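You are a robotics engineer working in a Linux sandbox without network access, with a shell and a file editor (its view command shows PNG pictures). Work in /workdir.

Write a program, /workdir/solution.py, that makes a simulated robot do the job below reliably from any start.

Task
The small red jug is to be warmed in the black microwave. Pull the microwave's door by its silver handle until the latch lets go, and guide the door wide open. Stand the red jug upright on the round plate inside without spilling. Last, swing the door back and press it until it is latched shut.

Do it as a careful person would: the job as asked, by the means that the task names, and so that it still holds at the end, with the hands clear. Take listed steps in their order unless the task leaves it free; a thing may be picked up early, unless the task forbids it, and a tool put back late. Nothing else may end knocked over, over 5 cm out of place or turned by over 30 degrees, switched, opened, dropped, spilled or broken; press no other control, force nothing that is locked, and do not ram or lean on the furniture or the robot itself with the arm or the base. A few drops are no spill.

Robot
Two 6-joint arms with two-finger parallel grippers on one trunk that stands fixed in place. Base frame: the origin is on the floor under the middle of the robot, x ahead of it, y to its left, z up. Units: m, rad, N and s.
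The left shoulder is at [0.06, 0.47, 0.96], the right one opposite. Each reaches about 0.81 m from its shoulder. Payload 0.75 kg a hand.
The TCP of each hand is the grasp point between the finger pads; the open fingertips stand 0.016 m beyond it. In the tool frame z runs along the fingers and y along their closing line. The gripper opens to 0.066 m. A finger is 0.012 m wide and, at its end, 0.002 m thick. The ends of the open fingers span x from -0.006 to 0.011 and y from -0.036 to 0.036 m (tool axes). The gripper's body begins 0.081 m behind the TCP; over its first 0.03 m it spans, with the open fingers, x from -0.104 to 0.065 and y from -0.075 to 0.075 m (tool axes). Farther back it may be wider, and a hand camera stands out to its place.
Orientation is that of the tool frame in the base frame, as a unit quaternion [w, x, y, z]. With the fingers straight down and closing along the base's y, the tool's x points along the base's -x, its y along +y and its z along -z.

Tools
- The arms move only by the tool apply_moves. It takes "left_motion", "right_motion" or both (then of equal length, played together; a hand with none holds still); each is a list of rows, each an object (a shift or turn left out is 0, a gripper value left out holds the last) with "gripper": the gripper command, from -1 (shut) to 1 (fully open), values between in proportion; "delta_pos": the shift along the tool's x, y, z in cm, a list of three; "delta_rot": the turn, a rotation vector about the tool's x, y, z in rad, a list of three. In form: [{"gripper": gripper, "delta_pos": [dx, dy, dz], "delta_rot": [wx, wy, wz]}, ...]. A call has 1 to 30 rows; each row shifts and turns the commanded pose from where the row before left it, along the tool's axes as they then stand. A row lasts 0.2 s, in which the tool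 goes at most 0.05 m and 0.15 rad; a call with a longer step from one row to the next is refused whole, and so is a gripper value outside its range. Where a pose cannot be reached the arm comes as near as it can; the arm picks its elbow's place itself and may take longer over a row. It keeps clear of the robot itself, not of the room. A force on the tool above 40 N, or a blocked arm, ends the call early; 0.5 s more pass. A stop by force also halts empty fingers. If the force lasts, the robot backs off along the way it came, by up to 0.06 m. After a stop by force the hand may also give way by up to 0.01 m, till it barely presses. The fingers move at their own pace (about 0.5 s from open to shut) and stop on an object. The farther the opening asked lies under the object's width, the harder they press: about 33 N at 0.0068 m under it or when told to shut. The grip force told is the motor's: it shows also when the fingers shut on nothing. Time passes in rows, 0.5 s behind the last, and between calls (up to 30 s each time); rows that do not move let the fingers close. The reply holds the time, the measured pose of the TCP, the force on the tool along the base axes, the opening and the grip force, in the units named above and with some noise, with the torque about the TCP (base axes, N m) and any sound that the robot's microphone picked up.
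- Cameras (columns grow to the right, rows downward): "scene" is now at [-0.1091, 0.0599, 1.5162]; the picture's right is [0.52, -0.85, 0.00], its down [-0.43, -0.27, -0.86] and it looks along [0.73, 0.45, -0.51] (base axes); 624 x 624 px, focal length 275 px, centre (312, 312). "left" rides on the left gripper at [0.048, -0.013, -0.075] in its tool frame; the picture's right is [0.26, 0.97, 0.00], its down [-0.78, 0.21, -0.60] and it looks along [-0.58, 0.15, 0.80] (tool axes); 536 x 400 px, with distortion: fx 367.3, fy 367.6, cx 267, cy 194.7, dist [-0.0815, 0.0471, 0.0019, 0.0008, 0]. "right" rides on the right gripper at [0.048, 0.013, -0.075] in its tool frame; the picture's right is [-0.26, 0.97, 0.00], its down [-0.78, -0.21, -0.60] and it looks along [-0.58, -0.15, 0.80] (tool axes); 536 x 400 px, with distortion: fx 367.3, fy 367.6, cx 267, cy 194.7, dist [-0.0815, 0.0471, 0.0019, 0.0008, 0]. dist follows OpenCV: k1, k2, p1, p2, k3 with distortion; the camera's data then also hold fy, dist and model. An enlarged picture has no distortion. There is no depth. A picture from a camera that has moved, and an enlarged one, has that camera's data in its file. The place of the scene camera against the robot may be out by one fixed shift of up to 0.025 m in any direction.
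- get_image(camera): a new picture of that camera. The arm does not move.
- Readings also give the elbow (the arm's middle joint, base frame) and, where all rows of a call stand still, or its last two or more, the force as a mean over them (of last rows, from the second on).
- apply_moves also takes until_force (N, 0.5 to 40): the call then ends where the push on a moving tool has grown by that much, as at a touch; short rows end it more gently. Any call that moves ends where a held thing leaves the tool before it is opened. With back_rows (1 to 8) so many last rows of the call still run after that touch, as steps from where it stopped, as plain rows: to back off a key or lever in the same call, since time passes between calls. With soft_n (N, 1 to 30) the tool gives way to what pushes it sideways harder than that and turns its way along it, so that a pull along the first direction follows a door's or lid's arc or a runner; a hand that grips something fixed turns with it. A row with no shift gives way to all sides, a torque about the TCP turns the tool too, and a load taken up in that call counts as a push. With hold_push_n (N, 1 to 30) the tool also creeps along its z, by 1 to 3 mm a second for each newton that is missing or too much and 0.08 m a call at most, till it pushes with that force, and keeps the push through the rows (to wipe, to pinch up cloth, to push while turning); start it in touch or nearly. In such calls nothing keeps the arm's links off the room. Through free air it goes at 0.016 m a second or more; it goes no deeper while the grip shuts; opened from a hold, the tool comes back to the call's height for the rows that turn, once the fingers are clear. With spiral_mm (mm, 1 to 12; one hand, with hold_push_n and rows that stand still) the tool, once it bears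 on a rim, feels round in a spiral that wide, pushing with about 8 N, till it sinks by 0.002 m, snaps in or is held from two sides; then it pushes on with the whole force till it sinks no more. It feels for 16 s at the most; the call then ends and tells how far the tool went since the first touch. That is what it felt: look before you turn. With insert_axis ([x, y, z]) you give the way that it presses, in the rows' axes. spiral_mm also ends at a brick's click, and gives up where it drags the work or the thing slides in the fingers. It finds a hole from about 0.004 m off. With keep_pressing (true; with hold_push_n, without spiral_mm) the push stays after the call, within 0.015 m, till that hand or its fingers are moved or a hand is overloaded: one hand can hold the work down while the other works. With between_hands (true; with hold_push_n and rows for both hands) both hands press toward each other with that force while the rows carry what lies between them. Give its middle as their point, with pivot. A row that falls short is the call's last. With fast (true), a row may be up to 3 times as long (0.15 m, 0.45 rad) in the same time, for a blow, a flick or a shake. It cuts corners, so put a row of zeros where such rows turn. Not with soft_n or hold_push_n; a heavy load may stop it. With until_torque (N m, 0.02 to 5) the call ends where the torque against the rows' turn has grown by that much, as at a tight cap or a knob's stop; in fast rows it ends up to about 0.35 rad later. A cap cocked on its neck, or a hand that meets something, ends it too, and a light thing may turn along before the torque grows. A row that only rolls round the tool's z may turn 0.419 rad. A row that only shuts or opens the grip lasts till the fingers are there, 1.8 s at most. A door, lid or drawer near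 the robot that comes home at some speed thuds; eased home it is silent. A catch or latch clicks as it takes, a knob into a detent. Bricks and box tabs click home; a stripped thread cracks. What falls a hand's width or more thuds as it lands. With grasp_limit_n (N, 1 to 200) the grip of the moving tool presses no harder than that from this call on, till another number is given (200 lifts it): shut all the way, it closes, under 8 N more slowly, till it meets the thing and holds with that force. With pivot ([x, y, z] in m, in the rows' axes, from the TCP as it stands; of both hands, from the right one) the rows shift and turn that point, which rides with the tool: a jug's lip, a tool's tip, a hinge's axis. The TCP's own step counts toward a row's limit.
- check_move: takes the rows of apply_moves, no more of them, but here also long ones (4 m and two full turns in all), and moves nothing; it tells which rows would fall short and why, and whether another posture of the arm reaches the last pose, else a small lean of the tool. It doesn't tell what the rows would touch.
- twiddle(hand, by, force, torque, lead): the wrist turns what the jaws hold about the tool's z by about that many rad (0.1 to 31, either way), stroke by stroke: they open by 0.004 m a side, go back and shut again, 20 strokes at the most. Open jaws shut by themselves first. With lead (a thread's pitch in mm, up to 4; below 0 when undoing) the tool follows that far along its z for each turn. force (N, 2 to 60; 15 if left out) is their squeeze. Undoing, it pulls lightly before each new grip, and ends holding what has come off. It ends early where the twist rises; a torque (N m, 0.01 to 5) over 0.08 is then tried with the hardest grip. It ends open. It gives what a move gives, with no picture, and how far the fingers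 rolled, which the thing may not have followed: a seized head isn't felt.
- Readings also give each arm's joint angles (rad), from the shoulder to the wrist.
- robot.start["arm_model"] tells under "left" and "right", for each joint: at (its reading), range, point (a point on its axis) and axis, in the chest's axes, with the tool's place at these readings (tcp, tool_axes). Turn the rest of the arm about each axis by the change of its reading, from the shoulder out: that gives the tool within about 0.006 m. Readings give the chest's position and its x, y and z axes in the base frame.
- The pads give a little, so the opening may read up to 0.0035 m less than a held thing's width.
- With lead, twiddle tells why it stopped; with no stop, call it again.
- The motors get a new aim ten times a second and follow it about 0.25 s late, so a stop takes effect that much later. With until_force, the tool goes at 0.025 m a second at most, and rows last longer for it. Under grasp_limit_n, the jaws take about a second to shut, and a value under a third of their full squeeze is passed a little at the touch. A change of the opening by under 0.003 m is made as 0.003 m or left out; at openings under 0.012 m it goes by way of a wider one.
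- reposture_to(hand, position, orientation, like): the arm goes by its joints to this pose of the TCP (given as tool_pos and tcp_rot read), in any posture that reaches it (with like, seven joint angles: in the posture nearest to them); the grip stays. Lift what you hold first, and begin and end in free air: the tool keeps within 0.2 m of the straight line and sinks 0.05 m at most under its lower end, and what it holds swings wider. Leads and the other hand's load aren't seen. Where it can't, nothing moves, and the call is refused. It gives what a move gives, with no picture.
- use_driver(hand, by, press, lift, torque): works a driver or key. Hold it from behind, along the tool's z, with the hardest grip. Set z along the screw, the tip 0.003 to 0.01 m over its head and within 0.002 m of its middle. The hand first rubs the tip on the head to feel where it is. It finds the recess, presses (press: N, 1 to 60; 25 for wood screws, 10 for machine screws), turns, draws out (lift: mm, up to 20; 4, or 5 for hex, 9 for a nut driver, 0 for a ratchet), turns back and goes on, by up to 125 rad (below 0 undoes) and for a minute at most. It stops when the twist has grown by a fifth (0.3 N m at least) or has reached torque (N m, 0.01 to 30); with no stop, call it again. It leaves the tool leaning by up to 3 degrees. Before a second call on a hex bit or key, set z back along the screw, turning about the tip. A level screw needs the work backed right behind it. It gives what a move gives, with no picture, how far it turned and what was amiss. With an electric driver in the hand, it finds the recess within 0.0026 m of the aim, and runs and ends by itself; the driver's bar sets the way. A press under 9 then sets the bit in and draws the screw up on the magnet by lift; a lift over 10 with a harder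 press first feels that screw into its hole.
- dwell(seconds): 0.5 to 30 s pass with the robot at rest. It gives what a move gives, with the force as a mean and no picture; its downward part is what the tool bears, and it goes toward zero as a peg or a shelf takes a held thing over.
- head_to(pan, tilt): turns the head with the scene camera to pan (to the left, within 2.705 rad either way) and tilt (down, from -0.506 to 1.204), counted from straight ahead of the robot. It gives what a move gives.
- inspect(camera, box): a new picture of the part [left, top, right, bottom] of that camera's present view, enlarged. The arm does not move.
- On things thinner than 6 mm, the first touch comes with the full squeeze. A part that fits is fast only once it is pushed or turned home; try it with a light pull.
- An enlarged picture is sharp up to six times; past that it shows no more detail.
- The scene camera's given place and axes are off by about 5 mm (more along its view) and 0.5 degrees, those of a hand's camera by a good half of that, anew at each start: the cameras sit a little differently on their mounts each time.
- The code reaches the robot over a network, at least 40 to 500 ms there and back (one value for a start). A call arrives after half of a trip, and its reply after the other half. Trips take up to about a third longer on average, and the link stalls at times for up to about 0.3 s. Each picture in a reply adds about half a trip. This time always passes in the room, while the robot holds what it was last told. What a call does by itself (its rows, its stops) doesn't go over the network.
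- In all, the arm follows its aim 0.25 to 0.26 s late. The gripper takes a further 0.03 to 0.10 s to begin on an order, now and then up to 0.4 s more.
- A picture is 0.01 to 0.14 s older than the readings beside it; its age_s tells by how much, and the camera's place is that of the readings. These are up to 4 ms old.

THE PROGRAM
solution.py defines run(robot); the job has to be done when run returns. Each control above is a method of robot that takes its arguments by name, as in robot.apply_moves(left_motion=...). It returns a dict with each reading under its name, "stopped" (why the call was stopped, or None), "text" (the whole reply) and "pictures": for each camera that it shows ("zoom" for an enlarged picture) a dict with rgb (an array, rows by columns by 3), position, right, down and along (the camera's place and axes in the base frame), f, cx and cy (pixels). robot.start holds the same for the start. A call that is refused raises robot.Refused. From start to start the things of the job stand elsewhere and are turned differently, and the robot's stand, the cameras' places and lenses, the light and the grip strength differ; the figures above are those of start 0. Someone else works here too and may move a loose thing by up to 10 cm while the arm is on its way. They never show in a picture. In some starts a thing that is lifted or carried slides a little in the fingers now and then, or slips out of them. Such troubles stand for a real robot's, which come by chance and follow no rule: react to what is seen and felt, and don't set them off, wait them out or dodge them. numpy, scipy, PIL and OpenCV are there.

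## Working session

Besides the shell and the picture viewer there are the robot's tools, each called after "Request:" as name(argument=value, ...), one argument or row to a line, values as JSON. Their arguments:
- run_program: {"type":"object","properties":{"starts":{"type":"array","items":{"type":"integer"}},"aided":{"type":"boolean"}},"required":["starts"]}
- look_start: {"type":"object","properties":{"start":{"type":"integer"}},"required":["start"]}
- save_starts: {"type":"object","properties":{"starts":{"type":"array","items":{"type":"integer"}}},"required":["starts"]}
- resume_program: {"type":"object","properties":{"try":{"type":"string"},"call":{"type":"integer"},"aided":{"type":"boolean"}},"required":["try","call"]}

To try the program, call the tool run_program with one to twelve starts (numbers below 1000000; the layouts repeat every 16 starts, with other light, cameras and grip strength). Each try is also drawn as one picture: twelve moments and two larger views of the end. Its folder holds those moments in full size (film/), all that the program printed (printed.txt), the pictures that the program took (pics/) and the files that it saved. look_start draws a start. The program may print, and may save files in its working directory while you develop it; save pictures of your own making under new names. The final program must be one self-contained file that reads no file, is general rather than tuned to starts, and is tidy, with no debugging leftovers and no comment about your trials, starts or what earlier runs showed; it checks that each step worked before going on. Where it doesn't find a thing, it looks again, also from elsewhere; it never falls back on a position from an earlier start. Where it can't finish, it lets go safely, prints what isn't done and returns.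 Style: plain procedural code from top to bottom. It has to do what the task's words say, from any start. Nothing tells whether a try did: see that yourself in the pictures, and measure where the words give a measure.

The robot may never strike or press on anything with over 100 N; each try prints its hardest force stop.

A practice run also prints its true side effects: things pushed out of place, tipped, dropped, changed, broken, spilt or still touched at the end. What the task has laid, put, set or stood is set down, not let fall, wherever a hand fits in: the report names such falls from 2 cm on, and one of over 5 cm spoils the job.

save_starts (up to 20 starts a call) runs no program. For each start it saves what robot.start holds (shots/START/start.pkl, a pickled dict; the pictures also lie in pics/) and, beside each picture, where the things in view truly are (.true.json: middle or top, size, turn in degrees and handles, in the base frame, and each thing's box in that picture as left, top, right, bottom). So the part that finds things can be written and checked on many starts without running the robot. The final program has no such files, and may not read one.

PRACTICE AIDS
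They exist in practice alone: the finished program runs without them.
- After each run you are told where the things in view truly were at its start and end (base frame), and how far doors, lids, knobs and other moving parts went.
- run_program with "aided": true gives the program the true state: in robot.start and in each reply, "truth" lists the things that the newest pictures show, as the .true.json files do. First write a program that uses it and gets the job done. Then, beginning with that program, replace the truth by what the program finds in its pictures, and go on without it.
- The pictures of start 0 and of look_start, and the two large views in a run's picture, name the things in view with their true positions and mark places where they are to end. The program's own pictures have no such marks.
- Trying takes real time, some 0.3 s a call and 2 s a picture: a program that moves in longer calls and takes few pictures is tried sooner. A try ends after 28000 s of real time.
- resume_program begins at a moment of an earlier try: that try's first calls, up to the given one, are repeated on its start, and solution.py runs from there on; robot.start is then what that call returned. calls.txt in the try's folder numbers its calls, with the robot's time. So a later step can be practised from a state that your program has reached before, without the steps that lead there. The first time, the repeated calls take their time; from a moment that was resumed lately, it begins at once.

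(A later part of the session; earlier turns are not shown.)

```bash
cd /workdir/dev/src; cat e_see.py f_oven.py g_door.py
```

```text
# ---------------------------------------------------------------- pictures

def project(cam, points):
    d = np.asarray(points, float) - cam['position']
    depth = np.maximum(d @ cam['along'], 1e-3)
    x, y = d @ cam['right'] / depth, d @ cam['down'] / depth
    if 'dist' in cam:
        k1, k2, p1, p2, _ = cam['dist']
        r2 = np.minimum(x * x + y * y, 2.0)
        gain = 1 + k1 * r2 + k2 * r2 * r2
        x, y = (x * gain + 2 * p1 * x * y + p2 * (r2 + 2 * x * x),
                y * gain + 2 * p2 * x * y + p1 * (r2 + 2 * y * y))
    return np.stack([cam['cx'] + cam['f'] * x, cam['cy'] + cam.get('fy', cam['f']) * y], -1)


def point_at(cam, pixel, height):
    ray = cam['along'] + ((pixel[0] - cam['cx']) * cam['right'] + (pixel[1] - cam['cy']) * cam['down']) / cam['f']
    return cam['position'] + ray * (height - cam['position'][2]) / ray[2]


def carried(cam, shift, turn):
    axes = {key: turn @ cam[key] for key in ('right', 'down', 'along')}
    return {**cam, **axes, 'position': turn @ cam['position'] + shift}


def nudged(cam, change):
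    turn = Rotation.from_rotvec(change[3:]).as_matrix()
    return carried(cam, cam['position'] - turn @ cam['position'] + change[:3], turn)


def relative(cam, pose):
    return carried(cam, -pose[0] @ pose[1], pose[1].T)


def frame_between(cam, same):
    """The shift and turn that carry a camera to where the other one is."""
    turn = sum(np.outer(same[key], cam[key]) for key in ('right', 'down', 'along'))
    return same['position'] - turn @ cam['position'], turn


def hand_picture():
    """A picture of the hand's camera, with the joint readings it was taken at and its true place."""
    cam = job.robot.get_image(camera=job.hand)['pictures'][job.hand]
    q = joints_for(frame_between(job.mount, cam), read_joints(), job.read_shoulder, True)
    return {**cam, 'q': q, **carried(job.lens, *pose_of(q + job.offsets)), 'rgb': cam['rgb']}


def scene_zoom(cam, point, half):
    """The scene camera's enlarged picture round a point, which is given in cam's frame."""
    u, v = np.clip(project(cam, point), half, np.array(cam['rgb'].shape[1::-1]) - half).astype(int).tolist()
    return job.robot.inspect(camera='scene', box=[u - half, v - half, u + half, v + half])['pictures']['zoom']


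def oven_zoom(point, half):
    return carried(scene_zoom(job.scene, point, half), *job.scene_frame)


def flat_view(cam, centre, across, down, half_size):
    """The picture of a plane, one pixel for each step across and down. Also, what of it is in view."""
    a, b = np.meshgrid(*(np.arange(-half, half + 1) for half in half_size))
    pixels = (project(cam, centre + a[..., None] * across + b[..., None] * down) - 0.5).astype(np.float32)
    inside = np.all((pixels > 0) & (pixels < np.array(cam['rgb'].shape[1::-1]) - 1), axis=2)
    return cv2.remap(cam['rgb'], pixels, None, cv2.INTER_LINEAR, None, cv2.BORDER_REPLICATE), inside


def peak(score):
    """The best score, and its place from the middle to a fraction of a pixel."""
    row, col = np.unravel_index(np.argmax(score), score.shape)
    if not (0 < row < score.shape[0] - 1 and 0 < col < score.shape[1] - 1):
        return -1.0, np.zeros(2)
    near = np.array([score[row, col - 1:col + 2], score[row - 1:row + 2, col]])
    fraction = 0.5 * (near[:, 0] - near[:, 2]) / np.minimum(near @ [1, -2, 1], -1e-9)
    return score[row, col], fraction + [col - score.shape[1] // 2, row - score.shape[0] // 2]


def edge_directions(picture):
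    smooth = cv2.GaussianBlur(picture.astype(np.float32), (0, 0), 1.0)
    gx, gy = (np.atleast_3d(cv2.Sobel(smooth, -1, *order)) / 8 for order in ((1, 0), (0, 1)))
    strength = (gx * gx + gy * gy).mean(2, keepdims=True)
    return np.dstack([(gx * gx - gy * gy).mean(2), (2 * gx * gy).mean(2)]) / (strength + 4)


def find_outline(cam, outline, centre, across, down, reach, turns=(0.0,)):
    """Where a line drawing (in mm, along across and down) fits the edges best: score, place, turn."""
    half = np.abs(outline).max(0).astype(int) * 2 + 4
    stencil = np.zeros((*(2 * half[::-1] + 1), 2), np.float32)
    for start, end in zip(2 * outline + half, 2 * outline[1:] + half):
        angle = 2 * np.arctan2(*(end - start)[::-1])
        cv2.line(stencil, np.rint(start).astype(int), np.rint(end).astype(int), (-np.cos(angle), -np.sin(angle)))
    length = np.linalg.norm(stencil, axis=2).sum()
    stencil, found = cv2.GaussianBlur(stencil, (0, 0), 1.0), []
    for turn in turns:
        steps = 0.0005 * about('z', -turn)[:2, :2] @ [across, down]
        picture, inside = flat_view(cam, centre, *steps, half + 2 * np.array(reach))
        score, at = peak(cv2.matchTemplate(edge_directions(picture) * inside[..., None], stencil, cv2.TM_CCORR))
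        found.append((score / length, centre + at @ steps, turn))
    return max(found, key=lambda fit: fit[0])


# ---------------------------------------------------------------- where the oven and the hand truly are

MARKS = {'clock': np.array([0, -0.4297, 1.1091]), 'time': np.array([0, -0.4312, 1.0684]),
         'keys': np.array([0, -0.4308, 0.9302]), 'logo': np.array([0, -0.1794, 0.8972])}
# Places of the TCP with yaw, pitch and roll in degrees, from which the hand's camera sees the lettering.
VIEWS = [(-0.23, -0.43, 1.02, 5, 35, 0), (-0.28, -0.36, 1.04, -10, 45, 0), (-0.16, -0.18, 1.08, -50, 60, 0),
         (-0.14, -0.54, 0.97, 40, 30, 0), (-0.2, -0.54, 1.21, 15, 25, -80), (-0.16, -0.35, 1.04, -30, 45, 0),
         (-0.14, -0.44, 1.1, 5, 60, 0), (-0.14, -0.35, 0.93, -40, 10, 0), (-0.2, -0.34, 1.13, 5, 70, 40),
         (-0.24, -0.16, 1.04, 10, 15, 80), (-0.23, -0.44, 0.98, 35, 30, 40), (-0.12, -0.44, 1.06, 45, 30, 40),
         (-0.23, -0.33, 0.93, -45, 25, -40)]
# How far off the six joints, the shoulder's place and the camera's mount are likely to be.
LIKELY = np.r_[np.radians([3, 0.4, 0.5, 2, 1.5, 1.5]), 0.015, 0.015, 0.002, [0.004] * 3, [0.005] * 3]


def lettering(name):
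    """The look of a mark on the oven's front, a pixel to the millimetre."""
    half_w, half_h = {'clock': (36, 15), 'time': (18, 10), 'keys': (38, 9), 'logo': (40, 11)}[name]
    x, y = np.meshgrid(np.arange(-half_w, half_w + 1.0), np.arange(-half_h, half_h + 1.0))

    def bar(at, w, h):
        return np.clip(w + 0.5 - abs(x - at), 0, 1) * np.clip(h + 0.5 - abs(y), 0, 1)

    zeros = sum((np.hypot((x - at) / 7.5, y / 11) < 1) * (np.hypot((x - at) / 3, y / 7.5) > 1) for at in (-22, 7, 23))
    ink = {'clock': zeros + bar(-7.5, 2, 8) * (abs(y) > 2), 'time': bar(0, 9.5, 3),
           'keys': bar(-22, 6.5, 2) + bar(22, 9, 2.5), 'logo': bar(0, 32, 4)}[name]
    return cv2.GaussianBlur(ink.astype(np.float32), (0, 0), 1.2)


def find_mark(cam, name, reach):
    """The pixel at which a mark shows, or None."""
    ink = lettering(name)
    half = np.array(ink.shape[::-1]) // 2
    picture, _ = flat_view(cam, MARKS[name], -0.001 * Y, -0.001 * Z, half + reach)
    white = cv2.GaussianBlur(picture.min(2).astype(np.float32), (0, 0), 1.2)
    grain = np.random.default_rng(0).normal(0, 2, white.shape).astype(np.float32)
    score, at = peak(cv2.matchTemplate(white + grain, ink, cv2.TM_CCOEFF_NORMED))
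    place = MARKS[name] - 0.001 * np.array([0, *at])
    whole = flat_view(cam, place, -0.001 * Y, -0.001 * Z, half - 3)[1].all()
    return project(cam, place) if whole and score > (0.85 if name == 'logo' else 0.75) else None


def mark_misses(cam, seen):
    places = np.array([MARKS[name] for name in seen])
    grain = np.hypot(0.0005 * cam['f'] / np.linalg.norm(places - cam['position'], axis=1), 0.4)
    return ((project(cam, places) - list(seen.values())) / grain[:, None]).ravel()


def find_marks(cam, likely):
    """The marks that a picture shows, the camera's place as they tell it, and how badly they agree."""
    fitted, seen, cost = cam, {}, np.inf
    for name, reach in (('clock', 70), ('time', 7), ('keys', 25), ('logo', 35), *((name, 4) for name in MARKS)):
        seen[name] = find_mark(fitted, name, reach)
        if seen[name] is None:
            del seen[name]
        if 'clock' not in seen:
            return {}, cam, np.inf
        fit = least_squares(lambda x: np.r_[mark_misses(nudged(cam, x * likely), seen), x], np.zeros(6))
        fitted, cost = nudged(cam, fit.x * likely), fit.cost
    return seen, fitted, cost


def spot_oven(scene):
    """The shift and turn from the scene camera's given frame to the oven's, found by its lit clock."""
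    red, green, blue = cv2.split(scene['rgb'].astype(np.float32))
    dark_round = cv2.blur((scene['rgb'].max(2) < 110).astype(np.float32), (31, 31))
    glow = cv2.GaussianBlur(np.maximum(np.minimum(green, blue) - red, 0) * (blue > 150), (0, 0), 4) * dark_round ** 2
    for _ in range(3):
        pixel = cv2.minMaxLoc(glow)[3]
        cv2.circle(glow, pixel, 30, 0, -1)
        clock = point_at(scene, pixel, MARKS['clock'][2])
        zoom, fits = scene_zoom(scene, clock - 0.08 * Z, 125), []
        for yaw in np.arctan2(clock[1], clock[0]) + np.arange(-50, 51, 10) * DEG:
            cam = carried(zoom, MARKS['clock'] - about('z', -yaw) @ clock, about('z', -yaw))
            seen, fitted, cost = find_marks(cam, np.array([0.1, 0.1, 0.012, 0.008, 0.008, 0.15]))
            if len(seen) >= 3 and 'logo' in seen and cost < 25:
                fits.append((cost - 25 * len(seen), frame_between(zoom, fitted)))
        if fits:
            return min(fits, key=lambda fit: fit[0])[1]
    return None


def take_arm(hand):
    job.hand = hand
    job.read_shoulder = np.array([0.06, 0.47 if hand == 'left' else -0.47, 0.96])
    job.shoulder, job.offsets, job.trim = job.read_shoulder, np.zeros(6), np.zeros((2, 6))
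    job.lens = job.mount = relative({**job.robot.start['pictures'][hand], 'rgb': None}, read_pose(job.robot.start))
    start_afresh()


def find_oven():
    """Fold both arms out of the view, find the oven and take the arm that is nearer to it."""
    for hand, waist in (('left', 1.2), ('right', -1.2)):
        take_arm(hand)
        folded = np.array([waist, -0.4, 1.3, 0, 1.9, 0])
        follow(joint_ramp(job.q, np.r_[job.q[0], folded[1:]], folded), 0.04, 0.066)
    pan, tilt = job.reply['head pan, tilt']
    for turn, nod in ((0, 0), (0.25, 0.1), (-0.25, 0.1), (0.9, 0), (-0.9, 0)):
        job.robot.head_to(pan=pan + turn, tilt=tilt + nod)
        scene = job.robot.get_image(camera='scene')['pictures']['scene']
        job.scene_frame = spot_oven(scene)
        if job.scene_frame is not None:
            break
    require(job.scene_frame is not None, "the microwave wasn't found")
    shift, turn = job.scene_frame
    job.scene = carried(scene, shift, turn)
    take_arm('left' if (MARKS['logo'] - shift) @ turn[:, 1] > 0 else 'right')
    job.offsets[0] = np.arctan2(turn[1, 0], turn[0, 0])
    job.base_axes = about('z', job.offsets[0])
    job.shoulder = np.r_[(turn @ job.read_shoulder + shift)[:2], job.read_shoulder[2]]
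    job.q += job.offsets


def find_fingertips(cam):
    """Pairs of the open fingers' tips, in the tool's axes, and the pixels at which they show."""
    cam, tips = {**job.mount, 'rgb': cam['rgb']}, []
    for side in (-1, 1):
        tip = np.array([0.0025, 0.033 * side, FINGERTIP])
        slant = abs(tip[1] - cam['position'][1]) / 0.065
        score, place, _ = find_outline(cam, np.array([[11, -2], [0.5, -5], [0, 5], [9 * slant, 14]]),
                                       tip, side * Y, -X, (10, 10))
        if score > 0.6:
            tips.append((tip, project(cam, place)))
    return tips


def calibrate():
    """Fit the errors of the joints and of the hand's camera to its views of the fingers and the oven."""
    first, views, tips, errors = np.r_[job.offsets, job.shoulder, np.zeros(6)], [], [], np.zeros(15)

    def misses(errors):
        offsets, shoulder, change = np.split(first + errors * LIKELY, [6, 9])
        lens = nudged(job.mount, change)
        return np.concatenate([mark_misses(carried(lens, *pose_of(q + offsets, shoulder)), seen) for q, seen in views]
                              + [(project(lens, tip) - pixel) / 1.2 for tip, pixel in tips] + [errors])

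    for *place, yaw, pitch, roll in VIEWS:
        pose = np.array(place), facing(yaw * DEG, pitch * DEG, roll * DEG)
        q = solve(pose)
        if len(views) == 6 or q is None or abs(q[4]) < 0.35 or abs(q[3]) > 1.25 or clearance(q) < 0.04:
            continue
        follow(route(q), 0.04)
        cam = hand_picture()
        seen, _, cost = find_marks(cam, np.array([0.015] * 3 + [0.04] * 3))
        trace('view', place, list(seen), cost, cam=cam, seen=seen)
        if len(seen) < 2 or cost > 15:
            continue
        views.append((cam['q'], seen))
        errors = adopt(first, least_squares(misses, errors).x)
    require(len(views) >= 3, "the hand's camera didn't see the microwave's front")
    for yaw, pitch in ((0, 20), (-20, 15), (20, 25)):
        yaw = bearing([0.3, -0.3]) + yaw * DEG
        place = job.shoulder + 0.45 * heading(yaw) + 0.36 * Z
        travel((place, facing(yaw, pitch * DEG)))
        cam = hand_picture()
        tips += find_fingertips(cam)
        trace('tips', len(tips), cam=cam)
        if len({tip[1] for tip, _ in tips}) == 2:
            break
    fit = least_squares(misses, errors, loss='soft_l1', f_scale=2)
    adopt(first, fit.x)
    trace('calibrated', fit.cost, np.degrees(fit.x[:6] * LIKELY[:6]), job.shoulder, fit.x[9:] * LIKELY[9:], fit.fun.round(1))
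    require(len(tips) >= 2 and fit.cost < 100, "the pictures of the hand's camera don't agree")


def adopt(first, errors):
    offsets, job.shoulder, change = np.split(first + errors * LIKELY, [6, 9])
    job.q, job.offsets, job.lens = job.q + offsets - job.offsets, offsets, nudged(job.mount, change)
    return errors


# ---------------------------------------------------------------- the door

HANDLE, HANDLE_WIDTH = np.array([-0.038, -0.347, 1.04]), (0.007, 0.02)


def handle_pose(angle, swing=None):
    """The hand on the handle. It may roll round the bar, from one slant to the door to another."""
    wide, pitch, first, last = swing or job.swing
    return about('z', -angle) @ HANDLE, facing(first + (last - first) * angle / wide - angle, pitch)


def door_arc(start, end):
    return [handle_pose(angle) for angle in np.linspace(start, end, int(abs(end - start) / (3 * DEG)) + 2)]


def swing_is_free(swing):
    q = solve(backed(handle_pose(0, swing), 0.05))
    for angle in np.linspace(0, swing[0], 13):
        path = None if q is None else joint_path(q, [handle_pose(angle, swing)])
        if path is None or abs(path[-1][4]) < 0.3 or clearance(path[-1], 0.012, DOOR[:1], angle) < 0.003:
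            return False
        q = path[-1]
    return joint_path(q, [backed(handle_pose(swing[0], swing), 0.05)]) is not None


def plan_swing():
    slants = sorted(((first, last) for first in range(-30, 41, 10) for last in range(first, 101, 10)),
                    key=lambda pair: abs(pair[0] - 20) + abs(pair[1] - 40))
    for wide in (92, 86, 80):
        for pitch in (45, 30, 15):
            for first, last in slants:
                swing = tuple(np.radians([wide, pitch, first, last]))
                if swing_is_free(swing):
                    return swing
    require(False, "the arm can't follow the door")


def take_handle():
    pose = handle_pose(job.door)
    travel(backed(pose, 0.05), 0.045)
    caught = settle(0.003) and reach(pose, pace=0.012) and shut_on(*HANDLE_WIDTH)
    trace('handle', job.door / DEG, width(), true_pose()[0] - pose[0])
    return caught


def leave_handle():
    if holds(*HANDLE_WIDTH):
        job.door = max(door_angle(), 0.0)
    glide(backed(let_go(0.035), 0.055), pace=0.012)


def door_angle():
    place = true_pose()[0]
    return wrap(np.arctan2(HANDLE[1], HANDLE[0]) - np.arctan2(place[1], place[0]))


def open_door():
    """Pull the handle till the latch lets go, more briskly where it is stiff, and guide the door open."""
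    job.swing = plan_swing()
    trace('swing', np.degrees(job.swing))
    for pace in (0.005, 0.01, 0.015, 0.015):
        if take_handle():
            if job.door < 3 * DEG:
                glide(*door_arc(job.door, 10 * DEG), pace=pace)
                trace('pulled', door_angle() / DEG, width(), job.heard, job.reply[job.hand + '_ft_force'])
            if holds(*HANDLE_WIDTH) and door_angle() > 3 * DEG:
                glide(*door_arc(max(door_angle(), 10 * DEG), job.swing[0]), pace=0.018)
            trace('swung', door_angle() / DEG, width(), job.heard, job.reply[job.hand + '_ft_force'], true_pose()[0] - handle_pose(door_angle())[0])
        leave_handle()
        if job.door > job.swing[0] - 5 * DEG:
            return
    require(False, "the door didn't open")


def shut_door():
    """Swing the door back and press it till its latch clicks, with a run-up where it is stiff."""
    for pace, depths in ((0.004, np.arange(0, 0.03, 0.004)), (0.01, [0.02]), (0.015, [0.03])):
        job.heard = ''
        if take_handle():
            glide(*door_arc(job.door, 7 * DEG), pace=0.018)
            for depth in depths:
                arc = door_arc(7 * DEG, 0) if depth == depths[0] else []
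                free = glide(*arc, moved(handle_pose(0), depth * X), pace=pace)
                trace('press', depth, door_angle() / DEG, width(), job.heard, job.reply[job.hand + '_ft_force'])
                if 'click' in job.heard or not free:
                    break
        leave_handle()
        if 'click' in job.heard and job.door < 2 * DEG:
            return
    require(False, "the door didn't latch")
```

```bash
cd /workdir/dev/src; cat h_findjug.py i_carry.py j_drawer.py
```

```text
# ---------------------------------------------------------------- seeing the jug

JUG_RADIUS, JUG_HEIGHT = 0.026, 0.065
# The middle line of its handle: how far out from the jug's axis, and how high.
JUG_HANDLE = np.array([[0.025, 0.056], [0.049, 0.056], [0.057, 0.052], [0.06, 0.044], [0.06, 0.032],
                       [0.057, 0.024], [0.049, 0.0205], [0.025, 0.0205]])


def jug_edges(from_above):
    """Points of the red body's outline with outward normals, along a view, across it and up."""
    edges = [[0, side * np.interp(z, [0, 0.025], [0.0235, JUG_RADIUS]), z, 0, side, 0]
             for side in (-1, 1) for z in np.linspace(0.004, 0.05, 12)]
    for angle in np.linspace(-1, 1, 7):
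        edges.append([*(-0.0235 * heading(angle)), 0, 0, -1])
        edges.append([*(-JUG_RADIUS * heading(angle) + 0.062 * Z), 0, 0, 1])
        if from_above:
            edges.append([*(JUG_RADIUS * heading(angle) + JUG_HEIGHT * Z), 0, 0, 1])
    return np.hsplit(np.array(edges), 2)


def redness(picture):
    red, green, _ = cv2.split(picture.astype(np.float32))
    return np.clip((red - green) / (red + green + 40) / 0.25, 0, 1)


def view_axes(cam, feet):
    ray = (feet - cam['position']) * [1, 1, 0]
    far = np.linalg.norm(ray, axis=-1, keepdims=True)
    across = np.cross(Z, ray / far) / np.sqrt(1 - np.minimum(JUG_RADIUS / far, 0.8) ** 2)
    return np.stack([ray / far, across, np.broadcast_to(Z, ray.shape)], -2)


def fit_jug(cam, guess, reach):
    """The middle of the jug's foot, within reach of the guess and at its height; None if it isn't there."""
    points, normals = jug_edges(cam['position'][2] - guess[2] > 0.2)
    colour = cam['rgb'].astype(np.float32) / 255
    # Its mirror image in the oven's top is as red as the jug, but darker.
    layers = np.dstack([redness(cam['rgb']) * np.clip(0.4 + 3 * (colour[..., 0] - colour[..., 1]), 0, 1), colour])
    scale = cam['f'] / np.linalg.norm(guess - cam['position'])
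    for step in (0.004, 0.002, 0.0006)[reach < 0.02:]:
        shifts = np.mgrid[-3 * reach:3 * reach:2 * step, -reach:reach:step, 0:1].reshape(3, -1).T
        feet = guess + shifts[np.hypot(*shifts.T[:2]) < max(reach, 0.025)] @ view_axes(cam, guess)
        smooth = cv2.GaussianBlur(layers, (0, 0), max(0.6 * step * scale, 0.8))
        pixels = np.array([project(cam, feet[:, None] + (points + side * step * normals) @ view_axes(cam, feet)) - 0.5
                           for side in (-1, 1)], np.float32)
        inner, outer = (cv2.remap(smooth, spots, None, cv2.INTER_LINEAR) for spots in pixels)
        shown = np.all((pixels > 0) & (pixels < np.array(smooth.shape[1::-1]) - 1), axis=(0, 3))
        weight = shown / np.maximum(shown.sum(1, keepdims=True), len(points) / 2)
        score = ((inner - outer)[..., 0] * weight).sum(1)
        if step == 0.002 and score.max() < 0.2:
            return None
        if step < 0.004:
            score = 0.3 * score + (np.sqrt(np.linalg.norm((inner - outer)[..., 1:], axis=2)) * weight).sum(1)
        guess, reach = feet[score.argmax()], 3 * step
    return guess


def body_points(foot, margin):
    return np.array([foot + (JUG_RADIUS + margin) * heading(angle) + z * Z
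                     for angle in np.arange(24) * 15 * DEG for z in (0, 0.062 + 3 * margin)])


def handle_scores(cam, foot, yaws):
    """For each yaw, how much red beside the body the handle would explain."""
    along, across, _ = view_axes(cam, foot)
    middle, far = foot + 0.035 * Z, (foot - cam['position']) @ along
    picture, inside = flat_view(cam, middle, 0.0005 * across, -0.0005 * Z, (160, 110))

    def drawn(points):
        rays = points - cam['position']
        flat = cam['position'] + rays * far / (rays @ along)[:, None] - middle
        return np.rint(np.c_[flat @ across, -flat[:, 2]] / 0.0005 + [160, 110]).astype(np.int32)

    gain = (redness(picture) - 0.45) * inside
    cv2.fillConvexPoly(gain, cv2.convexHull(drawn(body_points(foot, 0.0015))), 0)
    scores = []
    for yaw in yaws:
        line = drawn(foot + JUG_HANDLE @ [heading(yaw), Z])
        thickness = int(19 * far / (far + 0.05 * heading(yaw) @ along))
        scores.append(gain[cv2.polylines(np.zeros(gain.shape, np.uint8), [line], False, 1, thickness) > 0].sum())
    return np.array(scores) / 1000


def jug_likeness(foot, yaw):
    """How well, from 0 to 1, the red in the hand's picture covers a jug that stands there."""
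    cam, handle = hand_picture(), foot + JUG_HANDLE @ [heading(yaw), Z]
    scale = cam['f'] / ((handle.mean(0) - cam['position']) @ cam['along'])
    shape = np.zeros(cam['rgb'].shape[:2], np.uint8)
    cv2.fillConvexPoly(shape, cv2.convexHull(project(cam, body_points(foot, 0.0)).astype(np.int32)), 1)
    cv2.polylines(shape, [project(cam, handle).astype(np.int32)], False, 1, int(0.0095 * scale))
    red = (redness(cam['rgb']) > 0.5) & (cv2.distanceTransform(1 - shape, cv2.DIST_L2, 3) < 0.025 * scale)
    trace('like', (red & shape).sum() / max((red | shape).sum(), 1), cam=cam, foot=foot, yaw=yaw)
    return (red & shape).sum() / max((red | shape).sum(), 1)


def in_sight(foot):
    """Whether the arm keeps out of the scene camera's view of a jug that stands there."""
    centres, radii = balls(job.q, 0.066)
    ray, offsets = foot + 0.03 * Z - job.scene['position'], centres - job.scene['position']
    share = offsets @ ray / (ray @ ray)
    return np.all(np.linalg.norm(offsets - np.outer(share, ray), axis=1) > radii + 0.045 * share)


def find_jug():
    """The scene camera's picture of the oven's top, and the foot of the jug on it."""
    middle = np.array([0.17, -0.26, OVEN_TOP])
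    half = int(0.32 * job.scene['f'] / np.linalg.norm(middle - job.scene['position']))
    outward = 1 if job.hand == 'left' else -1
    for aside in (0.0, 0.3, 0.7, -0.7):
        if aside:
            travel(in_plane(job.shoulder + 0.3 * heading(bearing(middle) + outward * aside) + 0.32 * Z, 24 * DEG))
        cam = oven_zoom(middle + 0.03 * Z, half)
        foot = fit_jug(cam, middle, 0.27)
        trace('jug', foot, foot is not None and in_sight(foot), cam=cam)
        if foot is not None and in_sight(foot):
            job.jug_box = [foot - [0.07, 0.07, 0.0], foot + [0.07, 0.07, JUG_HEIGHT]]
            return cam, foot
    require(False, "the jug wasn't found")


def jug_ahead(foot, leeway):
    """The hand's picture, and the foot set right to the side by it; None if the jug isn't within the leeway."""
    cam = hand_picture()
    seen, (along, across, _) = fit_jug(cam, foot, leeway), view_axes(cam, foot)
    far = (foot - cam['position']) @ along
    trace('ahead', None if seen is None else view_axes(cam, foot) @ (seen - foot), cam=cam, foot=foot)
    if seen is None or abs((seen - foot) @ across) > leeway or abs((seen - foot) @ along) > leeway + 0.06 * far:
        return cam, None
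    return cam, foot + (seen - foot) @ across * across


def look_at_jug():
    """The jug's foot and the yaw of its handle, as both cameras see them. A hidden handle is looked for from the side."""
    yaws = np.arange(0, 360, 3) * DEG
    for _ in range(4):
        scene, foot = find_jug()
        back = max(0.15, distance(foot) - 0.6)
        travel(in_plane(foot - back * heading(bearing(foot)) + 0.09 * Z, 28 * DEG), 0.066)
        cam, seen = jug_ahead(foot, 0.012)
        if seen is None:
            continue
        scores = handle_scores(scene, foot, yaws) + handle_scores(cam, seen, yaws)
        yaw = bearing(foot) + (-30 if job.hand == 'left' else 30) * DEG
        aslant = foot - (back + 0.04) * heading(yaw) + 0.1 * Z, facing(yaw, 28 * DEG)
        trace('yaw', scores.max(), yaws[scores.argmax()] / DEG)
        if scores.max() < 1.5 and distance(foot) < 0.74 and solve(aslant) is not None:
            travel(aslant)
            cam, again = jug_ahead(seen, 0.012)
            if again is None:
                continue
            scores += handle_scores(cam, again, yaws)
            trace('yaw', scores.max(), yaws[scores.argmax()] / DEG)
        return seen, yaws[scores.argmax()]
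    require(False, "the jug wasn't seen by both cameras")


# ---------------------------------------------------------------- carrying the jug

# How high on the jug to grip, the pitch, and the angles of its handle to the fingers that this allows.
GRASPS = ((0.04, 21, ((0, 105), (157, 180))), (0.047, 15, ((0, 45), (157, 180))))
# It is carried with one finger through its handle and the other under its spout, both this far past its axis.
HOOK_HEIGHT, HOOK_PITCH, HOOK_DEPTH = 0.04, 21 * DEG, 0.008
JUG_WIDTH = 0.04, 0.058


def lifted(pose):
    return moved(backed(pose, 0.008), 0.01 * Z)


def raised(pose):
    """The pose at the height for carrying, drawn back only as far as the arm's reach asks for."""
    top = moved(pose, 0.03 * Z)
    while span(top) > 0.595:
        top = moved(top, -0.002 * heading(bearing(top[0])))
    return top


def can_grasp(pose):
    q = solve(lifted(pose))
    path = None if q is None else joint_path(q, [pose, backed(pose, 0.1)])
    if path is None or any(clearance(q, jug=False) < 0.0 for q in path[::4]):
        return False
    return abs(q[3]) < 0.1 or min(q[4] for q in path) > 0.25


def hook_pose(foot, yaw):
    return backed((foot + HOOK_HEIGHT * Z, facing(yaw, HOOK_PITCH)), -HOOK_DEPTH)


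def plan_hook(foot, yaw):
    """The hand's pose with a finger through the handle; None if the arm can't take it."""
    side = np.copysign(1, wrap(yaw - bearing(foot)))
    for angle in (85, 80, 90, 76, 94):
        pose = hook_pose(foot, yaw - side * angle * DEG)
        if abs(wrap(yaw - side * angle * DEG - bearing(foot))) < 42 * DEG and span(pose) < 0.595 and can_grasp(pose):
            return pose
    return None


def plan_turn(foot, yaw):
    """A grasp on the jug's body, and the pose that leaves it near the oven's edge with its handle to the side."""
    goal = foot - max(foot[0] - 0.072, 0.0) / np.cos(bearing(foot)) * heading(bearing(foot))
    goal[1] = np.clip(goal[1], -0.42, -0.08)
    found, turns = [], np.arange(-42, 43, 3)
    for height, pitch, spans in GRASPS:
        starts, ends = ([(turn, (at + height * Z, facing(bearing(at) + turn * DEG, pitch * DEG))) for turn in turns]
                        for at in (foot, goal))
        ends = [(turn, pose) for turn, pose in ends if span(pose) < 0.595 and can_grasp(pose)]
        for turn, pose in starts:
            angle = wrap(yaw - bearing(foot) - turn * DEG) / DEG
            if any(low <= abs(angle) <= high for low, high in spans) and can_grasp(pose):
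                hindrance = np.interp(abs(angle), [20, 45, 105, 157, 175], [0, 10, 40, 25, 10]) + 21 - pitch
                for last, end in ends:
                    left_over = abs(abs(wrap((angle + last) * DEG)) / DEG - 85)
                    found.append((hindrance + 0.01 * (turn ** 2 + last ** 2) + 0.03 * left_over ** 2, pose, end))
    return min(found, key=lambda plan: plan[0])[1:] if found else None


def grip_jug(foot, yaw, pose, likeness):
    """Grip the jug. False, with the hand open and clear, if it has moved or wasn't caught."""
    travel(backed(pose, 0.11), 0.066)
    settle(0.003)
    if jug_likeness(foot, yaw) < likeness:
        return False
    reach(backed(pose, 0.05), pace=0.015)
    if jug_likeness(foot, yaw) > likeness and glide(pose, pace=0.008):
        settle()
        trace('at jug', true_pose()[0] - pose[0], cam=hand_picture())
        hold([foot + 0.055 * Z, foot + 0.045 * heading(yaw) + 0.055 * Z], [0.03, 0.022])
        if shut_on(*JUG_WIDTH):
            return True
    leave_jug()
    return False


def leave_jug():
    glide(backed(let_go(0.066), 0.11), pace=0.01)


def turn_jug(pose, end):
    """Shift and turn the gripped jug just above the oven's top, and let go of it."""
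    if carry([moved(lifted(pose), -0.004 * Z), moved(end, 0.006 * Z)], 0.01):
        touch_down(end, 0.003)
    trace('turned', width(), true_pose()[0] - end[0], cam=hand_picture())
    leave_jug()


def plan_carry(pose):
    """A spot on the plate, the way to the oven's mouth and the way in; None if there is no free way."""
    start, low = raised(pose)[0], PLATE[2] + pose[0][2] - OVEN_TOP + 0.014
    drawn = start - 0.06 * heading(bearing(start))
    middle = PLATE - 0.025 * heading(bearing(PLATE))
    for shift in sorted(np.mgrid[-0.04:0.001:0.02, -0.06:0.061:0.02, 0:1].reshape(3, -1).T, key=np.linalg.norm):
        end = np.r_[(middle + shift)[:2], low]
        for side in PLATE[1] + np.array([0, 0.03, -0.03, 0.06, -0.06]):
            mouth, inner = np.array([-0.075, side, low + 0.02]), end - 0.075 * heading(bearing(end))
            to_mouth = [lifted(pose), raised(pose), in_plane(drawn, HOOK_PITCH)]
            to_mouth += plane_line([drawn, np.r_[mouth[:2], start[2]], mouth], HOOK_PITCH)
            way_in = plane_line([mouth, inner - 0.04 * heading(bearing(end)) + 0.008 * Z, inner, end], HOOK_PITCH)
            path = joint_path(job.q, to_mouth + way_in)
            if path is not None and all(clearance(q, 0.052, jug=False) > 0.009 for q in path[:16:-3]):
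                return middle + shift, to_mouth, way_in
    return None


def put_jug_in(pose):
    """Carry the gripped jug to the plate and stand it there. False if it had to go back to the pose, or was lost."""
    plan = plan_carry(pose)
    spot, to_mouth, way_in = plan or (None, [], [])
    trace('carry', spot, to_mouth[-1:])
    if plan and carry(to_mouth[:2], 0.006) and carry(to_mouth[1:], 0.018) and holds(*JUG_WIDTH):
        job.jug_box = NOWHERE
        settle(0.003)
        trace('mouth', width(), true_pose()[0] - to_mouth[-1][0], cam=hand_picture())
        if carry(way_in, 0.012) and holds(*JUG_WIDTH):
            trace('inside', width(), true_pose()[0] - way_in[-1][0], cam=hand_picture())
            touch_down(in_plane(spot + (pose[0][2] - OVEN_TOP) * Z, HOOK_PITCH), 0.012)
            rest = let_go(0.066)
            trace('released', true_pose()[0] - spot - (pose[0][2] - OVEN_TOP) * Z, cam=hand_picture())
            way_out = [step for step in way_in[::-1] if distance(step[0]) < distance(spot) - 0.074]
            glide(backed(rest, 0.035), way_out[0], pace=0.012)
            foot = np.r_[backed(rest, HOOK_DEPTH)[0][:2], PLATE[2]]
            seen = any(jug_ahead(foot, leeway)[1] is not None for leeway in (0.018, 0.05))
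            carry(way_out + to_mouth[-1:], 0.02)
            require(seen, "the jug isn't seen standing on the plate")
            return True
    if holds(*JUG_WIDTH) and plan:
        carry(way_in[::-1] + to_mouth[::-1], 0.012)
        touch_down(pose, 0.009)
    leave_jug()
    require(plan, 'the arm has no free way to the plate')
    return False


# ---------------------------------------------------------------- the cutlery drawer

SHUT_PULL, DRAWER_FRONT, DRAWER_OUT = np.array([-0.084, -0.233, 0.744]), -0.05, 0.235


def find_pull():
    """The middle of the brass pull of the drawer under the oven."""
    guess = SHUT_PULL - job.drawer * X
    bar = np.pad(np.full((15, 121), 1 / (15 * 121), np.float32), 10)
    for aside in (0.0, -0.8, 0.25):
        if aside:
            travel(in_plane(job.shoulder + 0.35 * heading(bearing(guess) + aside) + 0.35 * Z, 20 * DEG))
        picture, _ = flat_view(oven_zoom(guess, 70), guess, -0.001 * Y, -0.001 * X, (130, 90))
        red, _, blue = cv2.split(picture.astype(np.float32))
        brass = np.clip(4 * (red - blue) / (red + blue + 20), 0, 1)
        score, at = peak(cv2.matchTemplate(brass, bar, cv2.TM_CCOEFF))
        trace('pull', score, at, picture=picture)
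        if score > 0.3:
            return guess - 0.001 * np.array([at[1], at[0], 0])
    require(False, "the drawer's pull wasn't found")


def pull_pose(pull, out):
    """The hand on the pull, one finger behind it; it stands steeper the nearer the drawer comes."""
    place, axes = in_plane(np.r_[SHUT_PULL[0] - out, pull[1:]], (40 + 175 * out) * DEG)
    closing = np.cross(axes[:, 2], Y)
    closing /= -np.sign(closing @ axes[:, 0]) * np.linalg.norm(closing)
    return place, np.c_[np.cross(closing, axes[:, 2]), closing, axes[:, 2]]


def open_drawer():
    """Take the drawer by its pull and ease it out."""
    for _ in range(4):
        pull = find_pull()
        job.drawer = SHUT_PULL[0] - pull[0]
        if job.drawer > DRAWER_OUT - 0.012:
            return
        pose = pull_pose(pull, job.drawer)
        travel(backed(pose, 0.14), 0.034)
        if reach(backed(pose, 0.03)) and reach(pose, pace=0.008) and shut_on(0.004, 0.016):
            trace('on pull', width(), true_pose()[0] - pose[0])
            carry([pull_pose(pull, out) for out in np.linspace(job.drawer, DRAWER_OUT + 0.01, 13)[1:]], 0.02)
            job.drawer = SHUT_PULL[0] - true_pose()[0][0]
            trace('slid', job.drawer, width(), job.reply[job.hand + '_ft_force'], job.heard)
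        glide(backed(let_go(0.03), 0.14), pace=0.015)
    require(False, "the drawer didn't open")


def shut_drawer():
    """Push the drawer home with the shut fingers, till its catch clicks."""
    def pushing(out):
        return backed(in_plane(np.array([DRAWER_FRONT - out, SHUT_PULL[1], 0.79]), (35 + 170 * out) * DEG), FINGERTIP)

    for _ in range(3):
        job.heard, job.drawer = '', SHUT_PULL[0] - find_pull()[0]
        if job.drawer < 0.002:
            return
        travel(backed(pushing(job.drawer + 0.025), 0.12), 0.0)
        reach(pushing(job.drawer + 0.025))
        free = glide(*map(pushing, np.linspace(job.drawer, min(job.drawer, 0.01), 12)))
        for out in np.arange(0.0, -0.031, -0.005):
            if free and 'click' not in job.heard:
                free = glide(pushing(out), pace=0.005)
                trace('pushed', out, true_pose()[0] - pushing(0)[0], job.reply[job.hand + '_ft_force'], job.heard)
        job.drawer = max(pushing(0)[0][0] - true_pose()[0][0], 0.0)
        glide(pushing(job.drawer + 0.02), backed(pushing(job.drawer + 0.02), 0.12))
        if 'click' in job.heard:
            return
    require(False, "the drawer didn't click shut")
```

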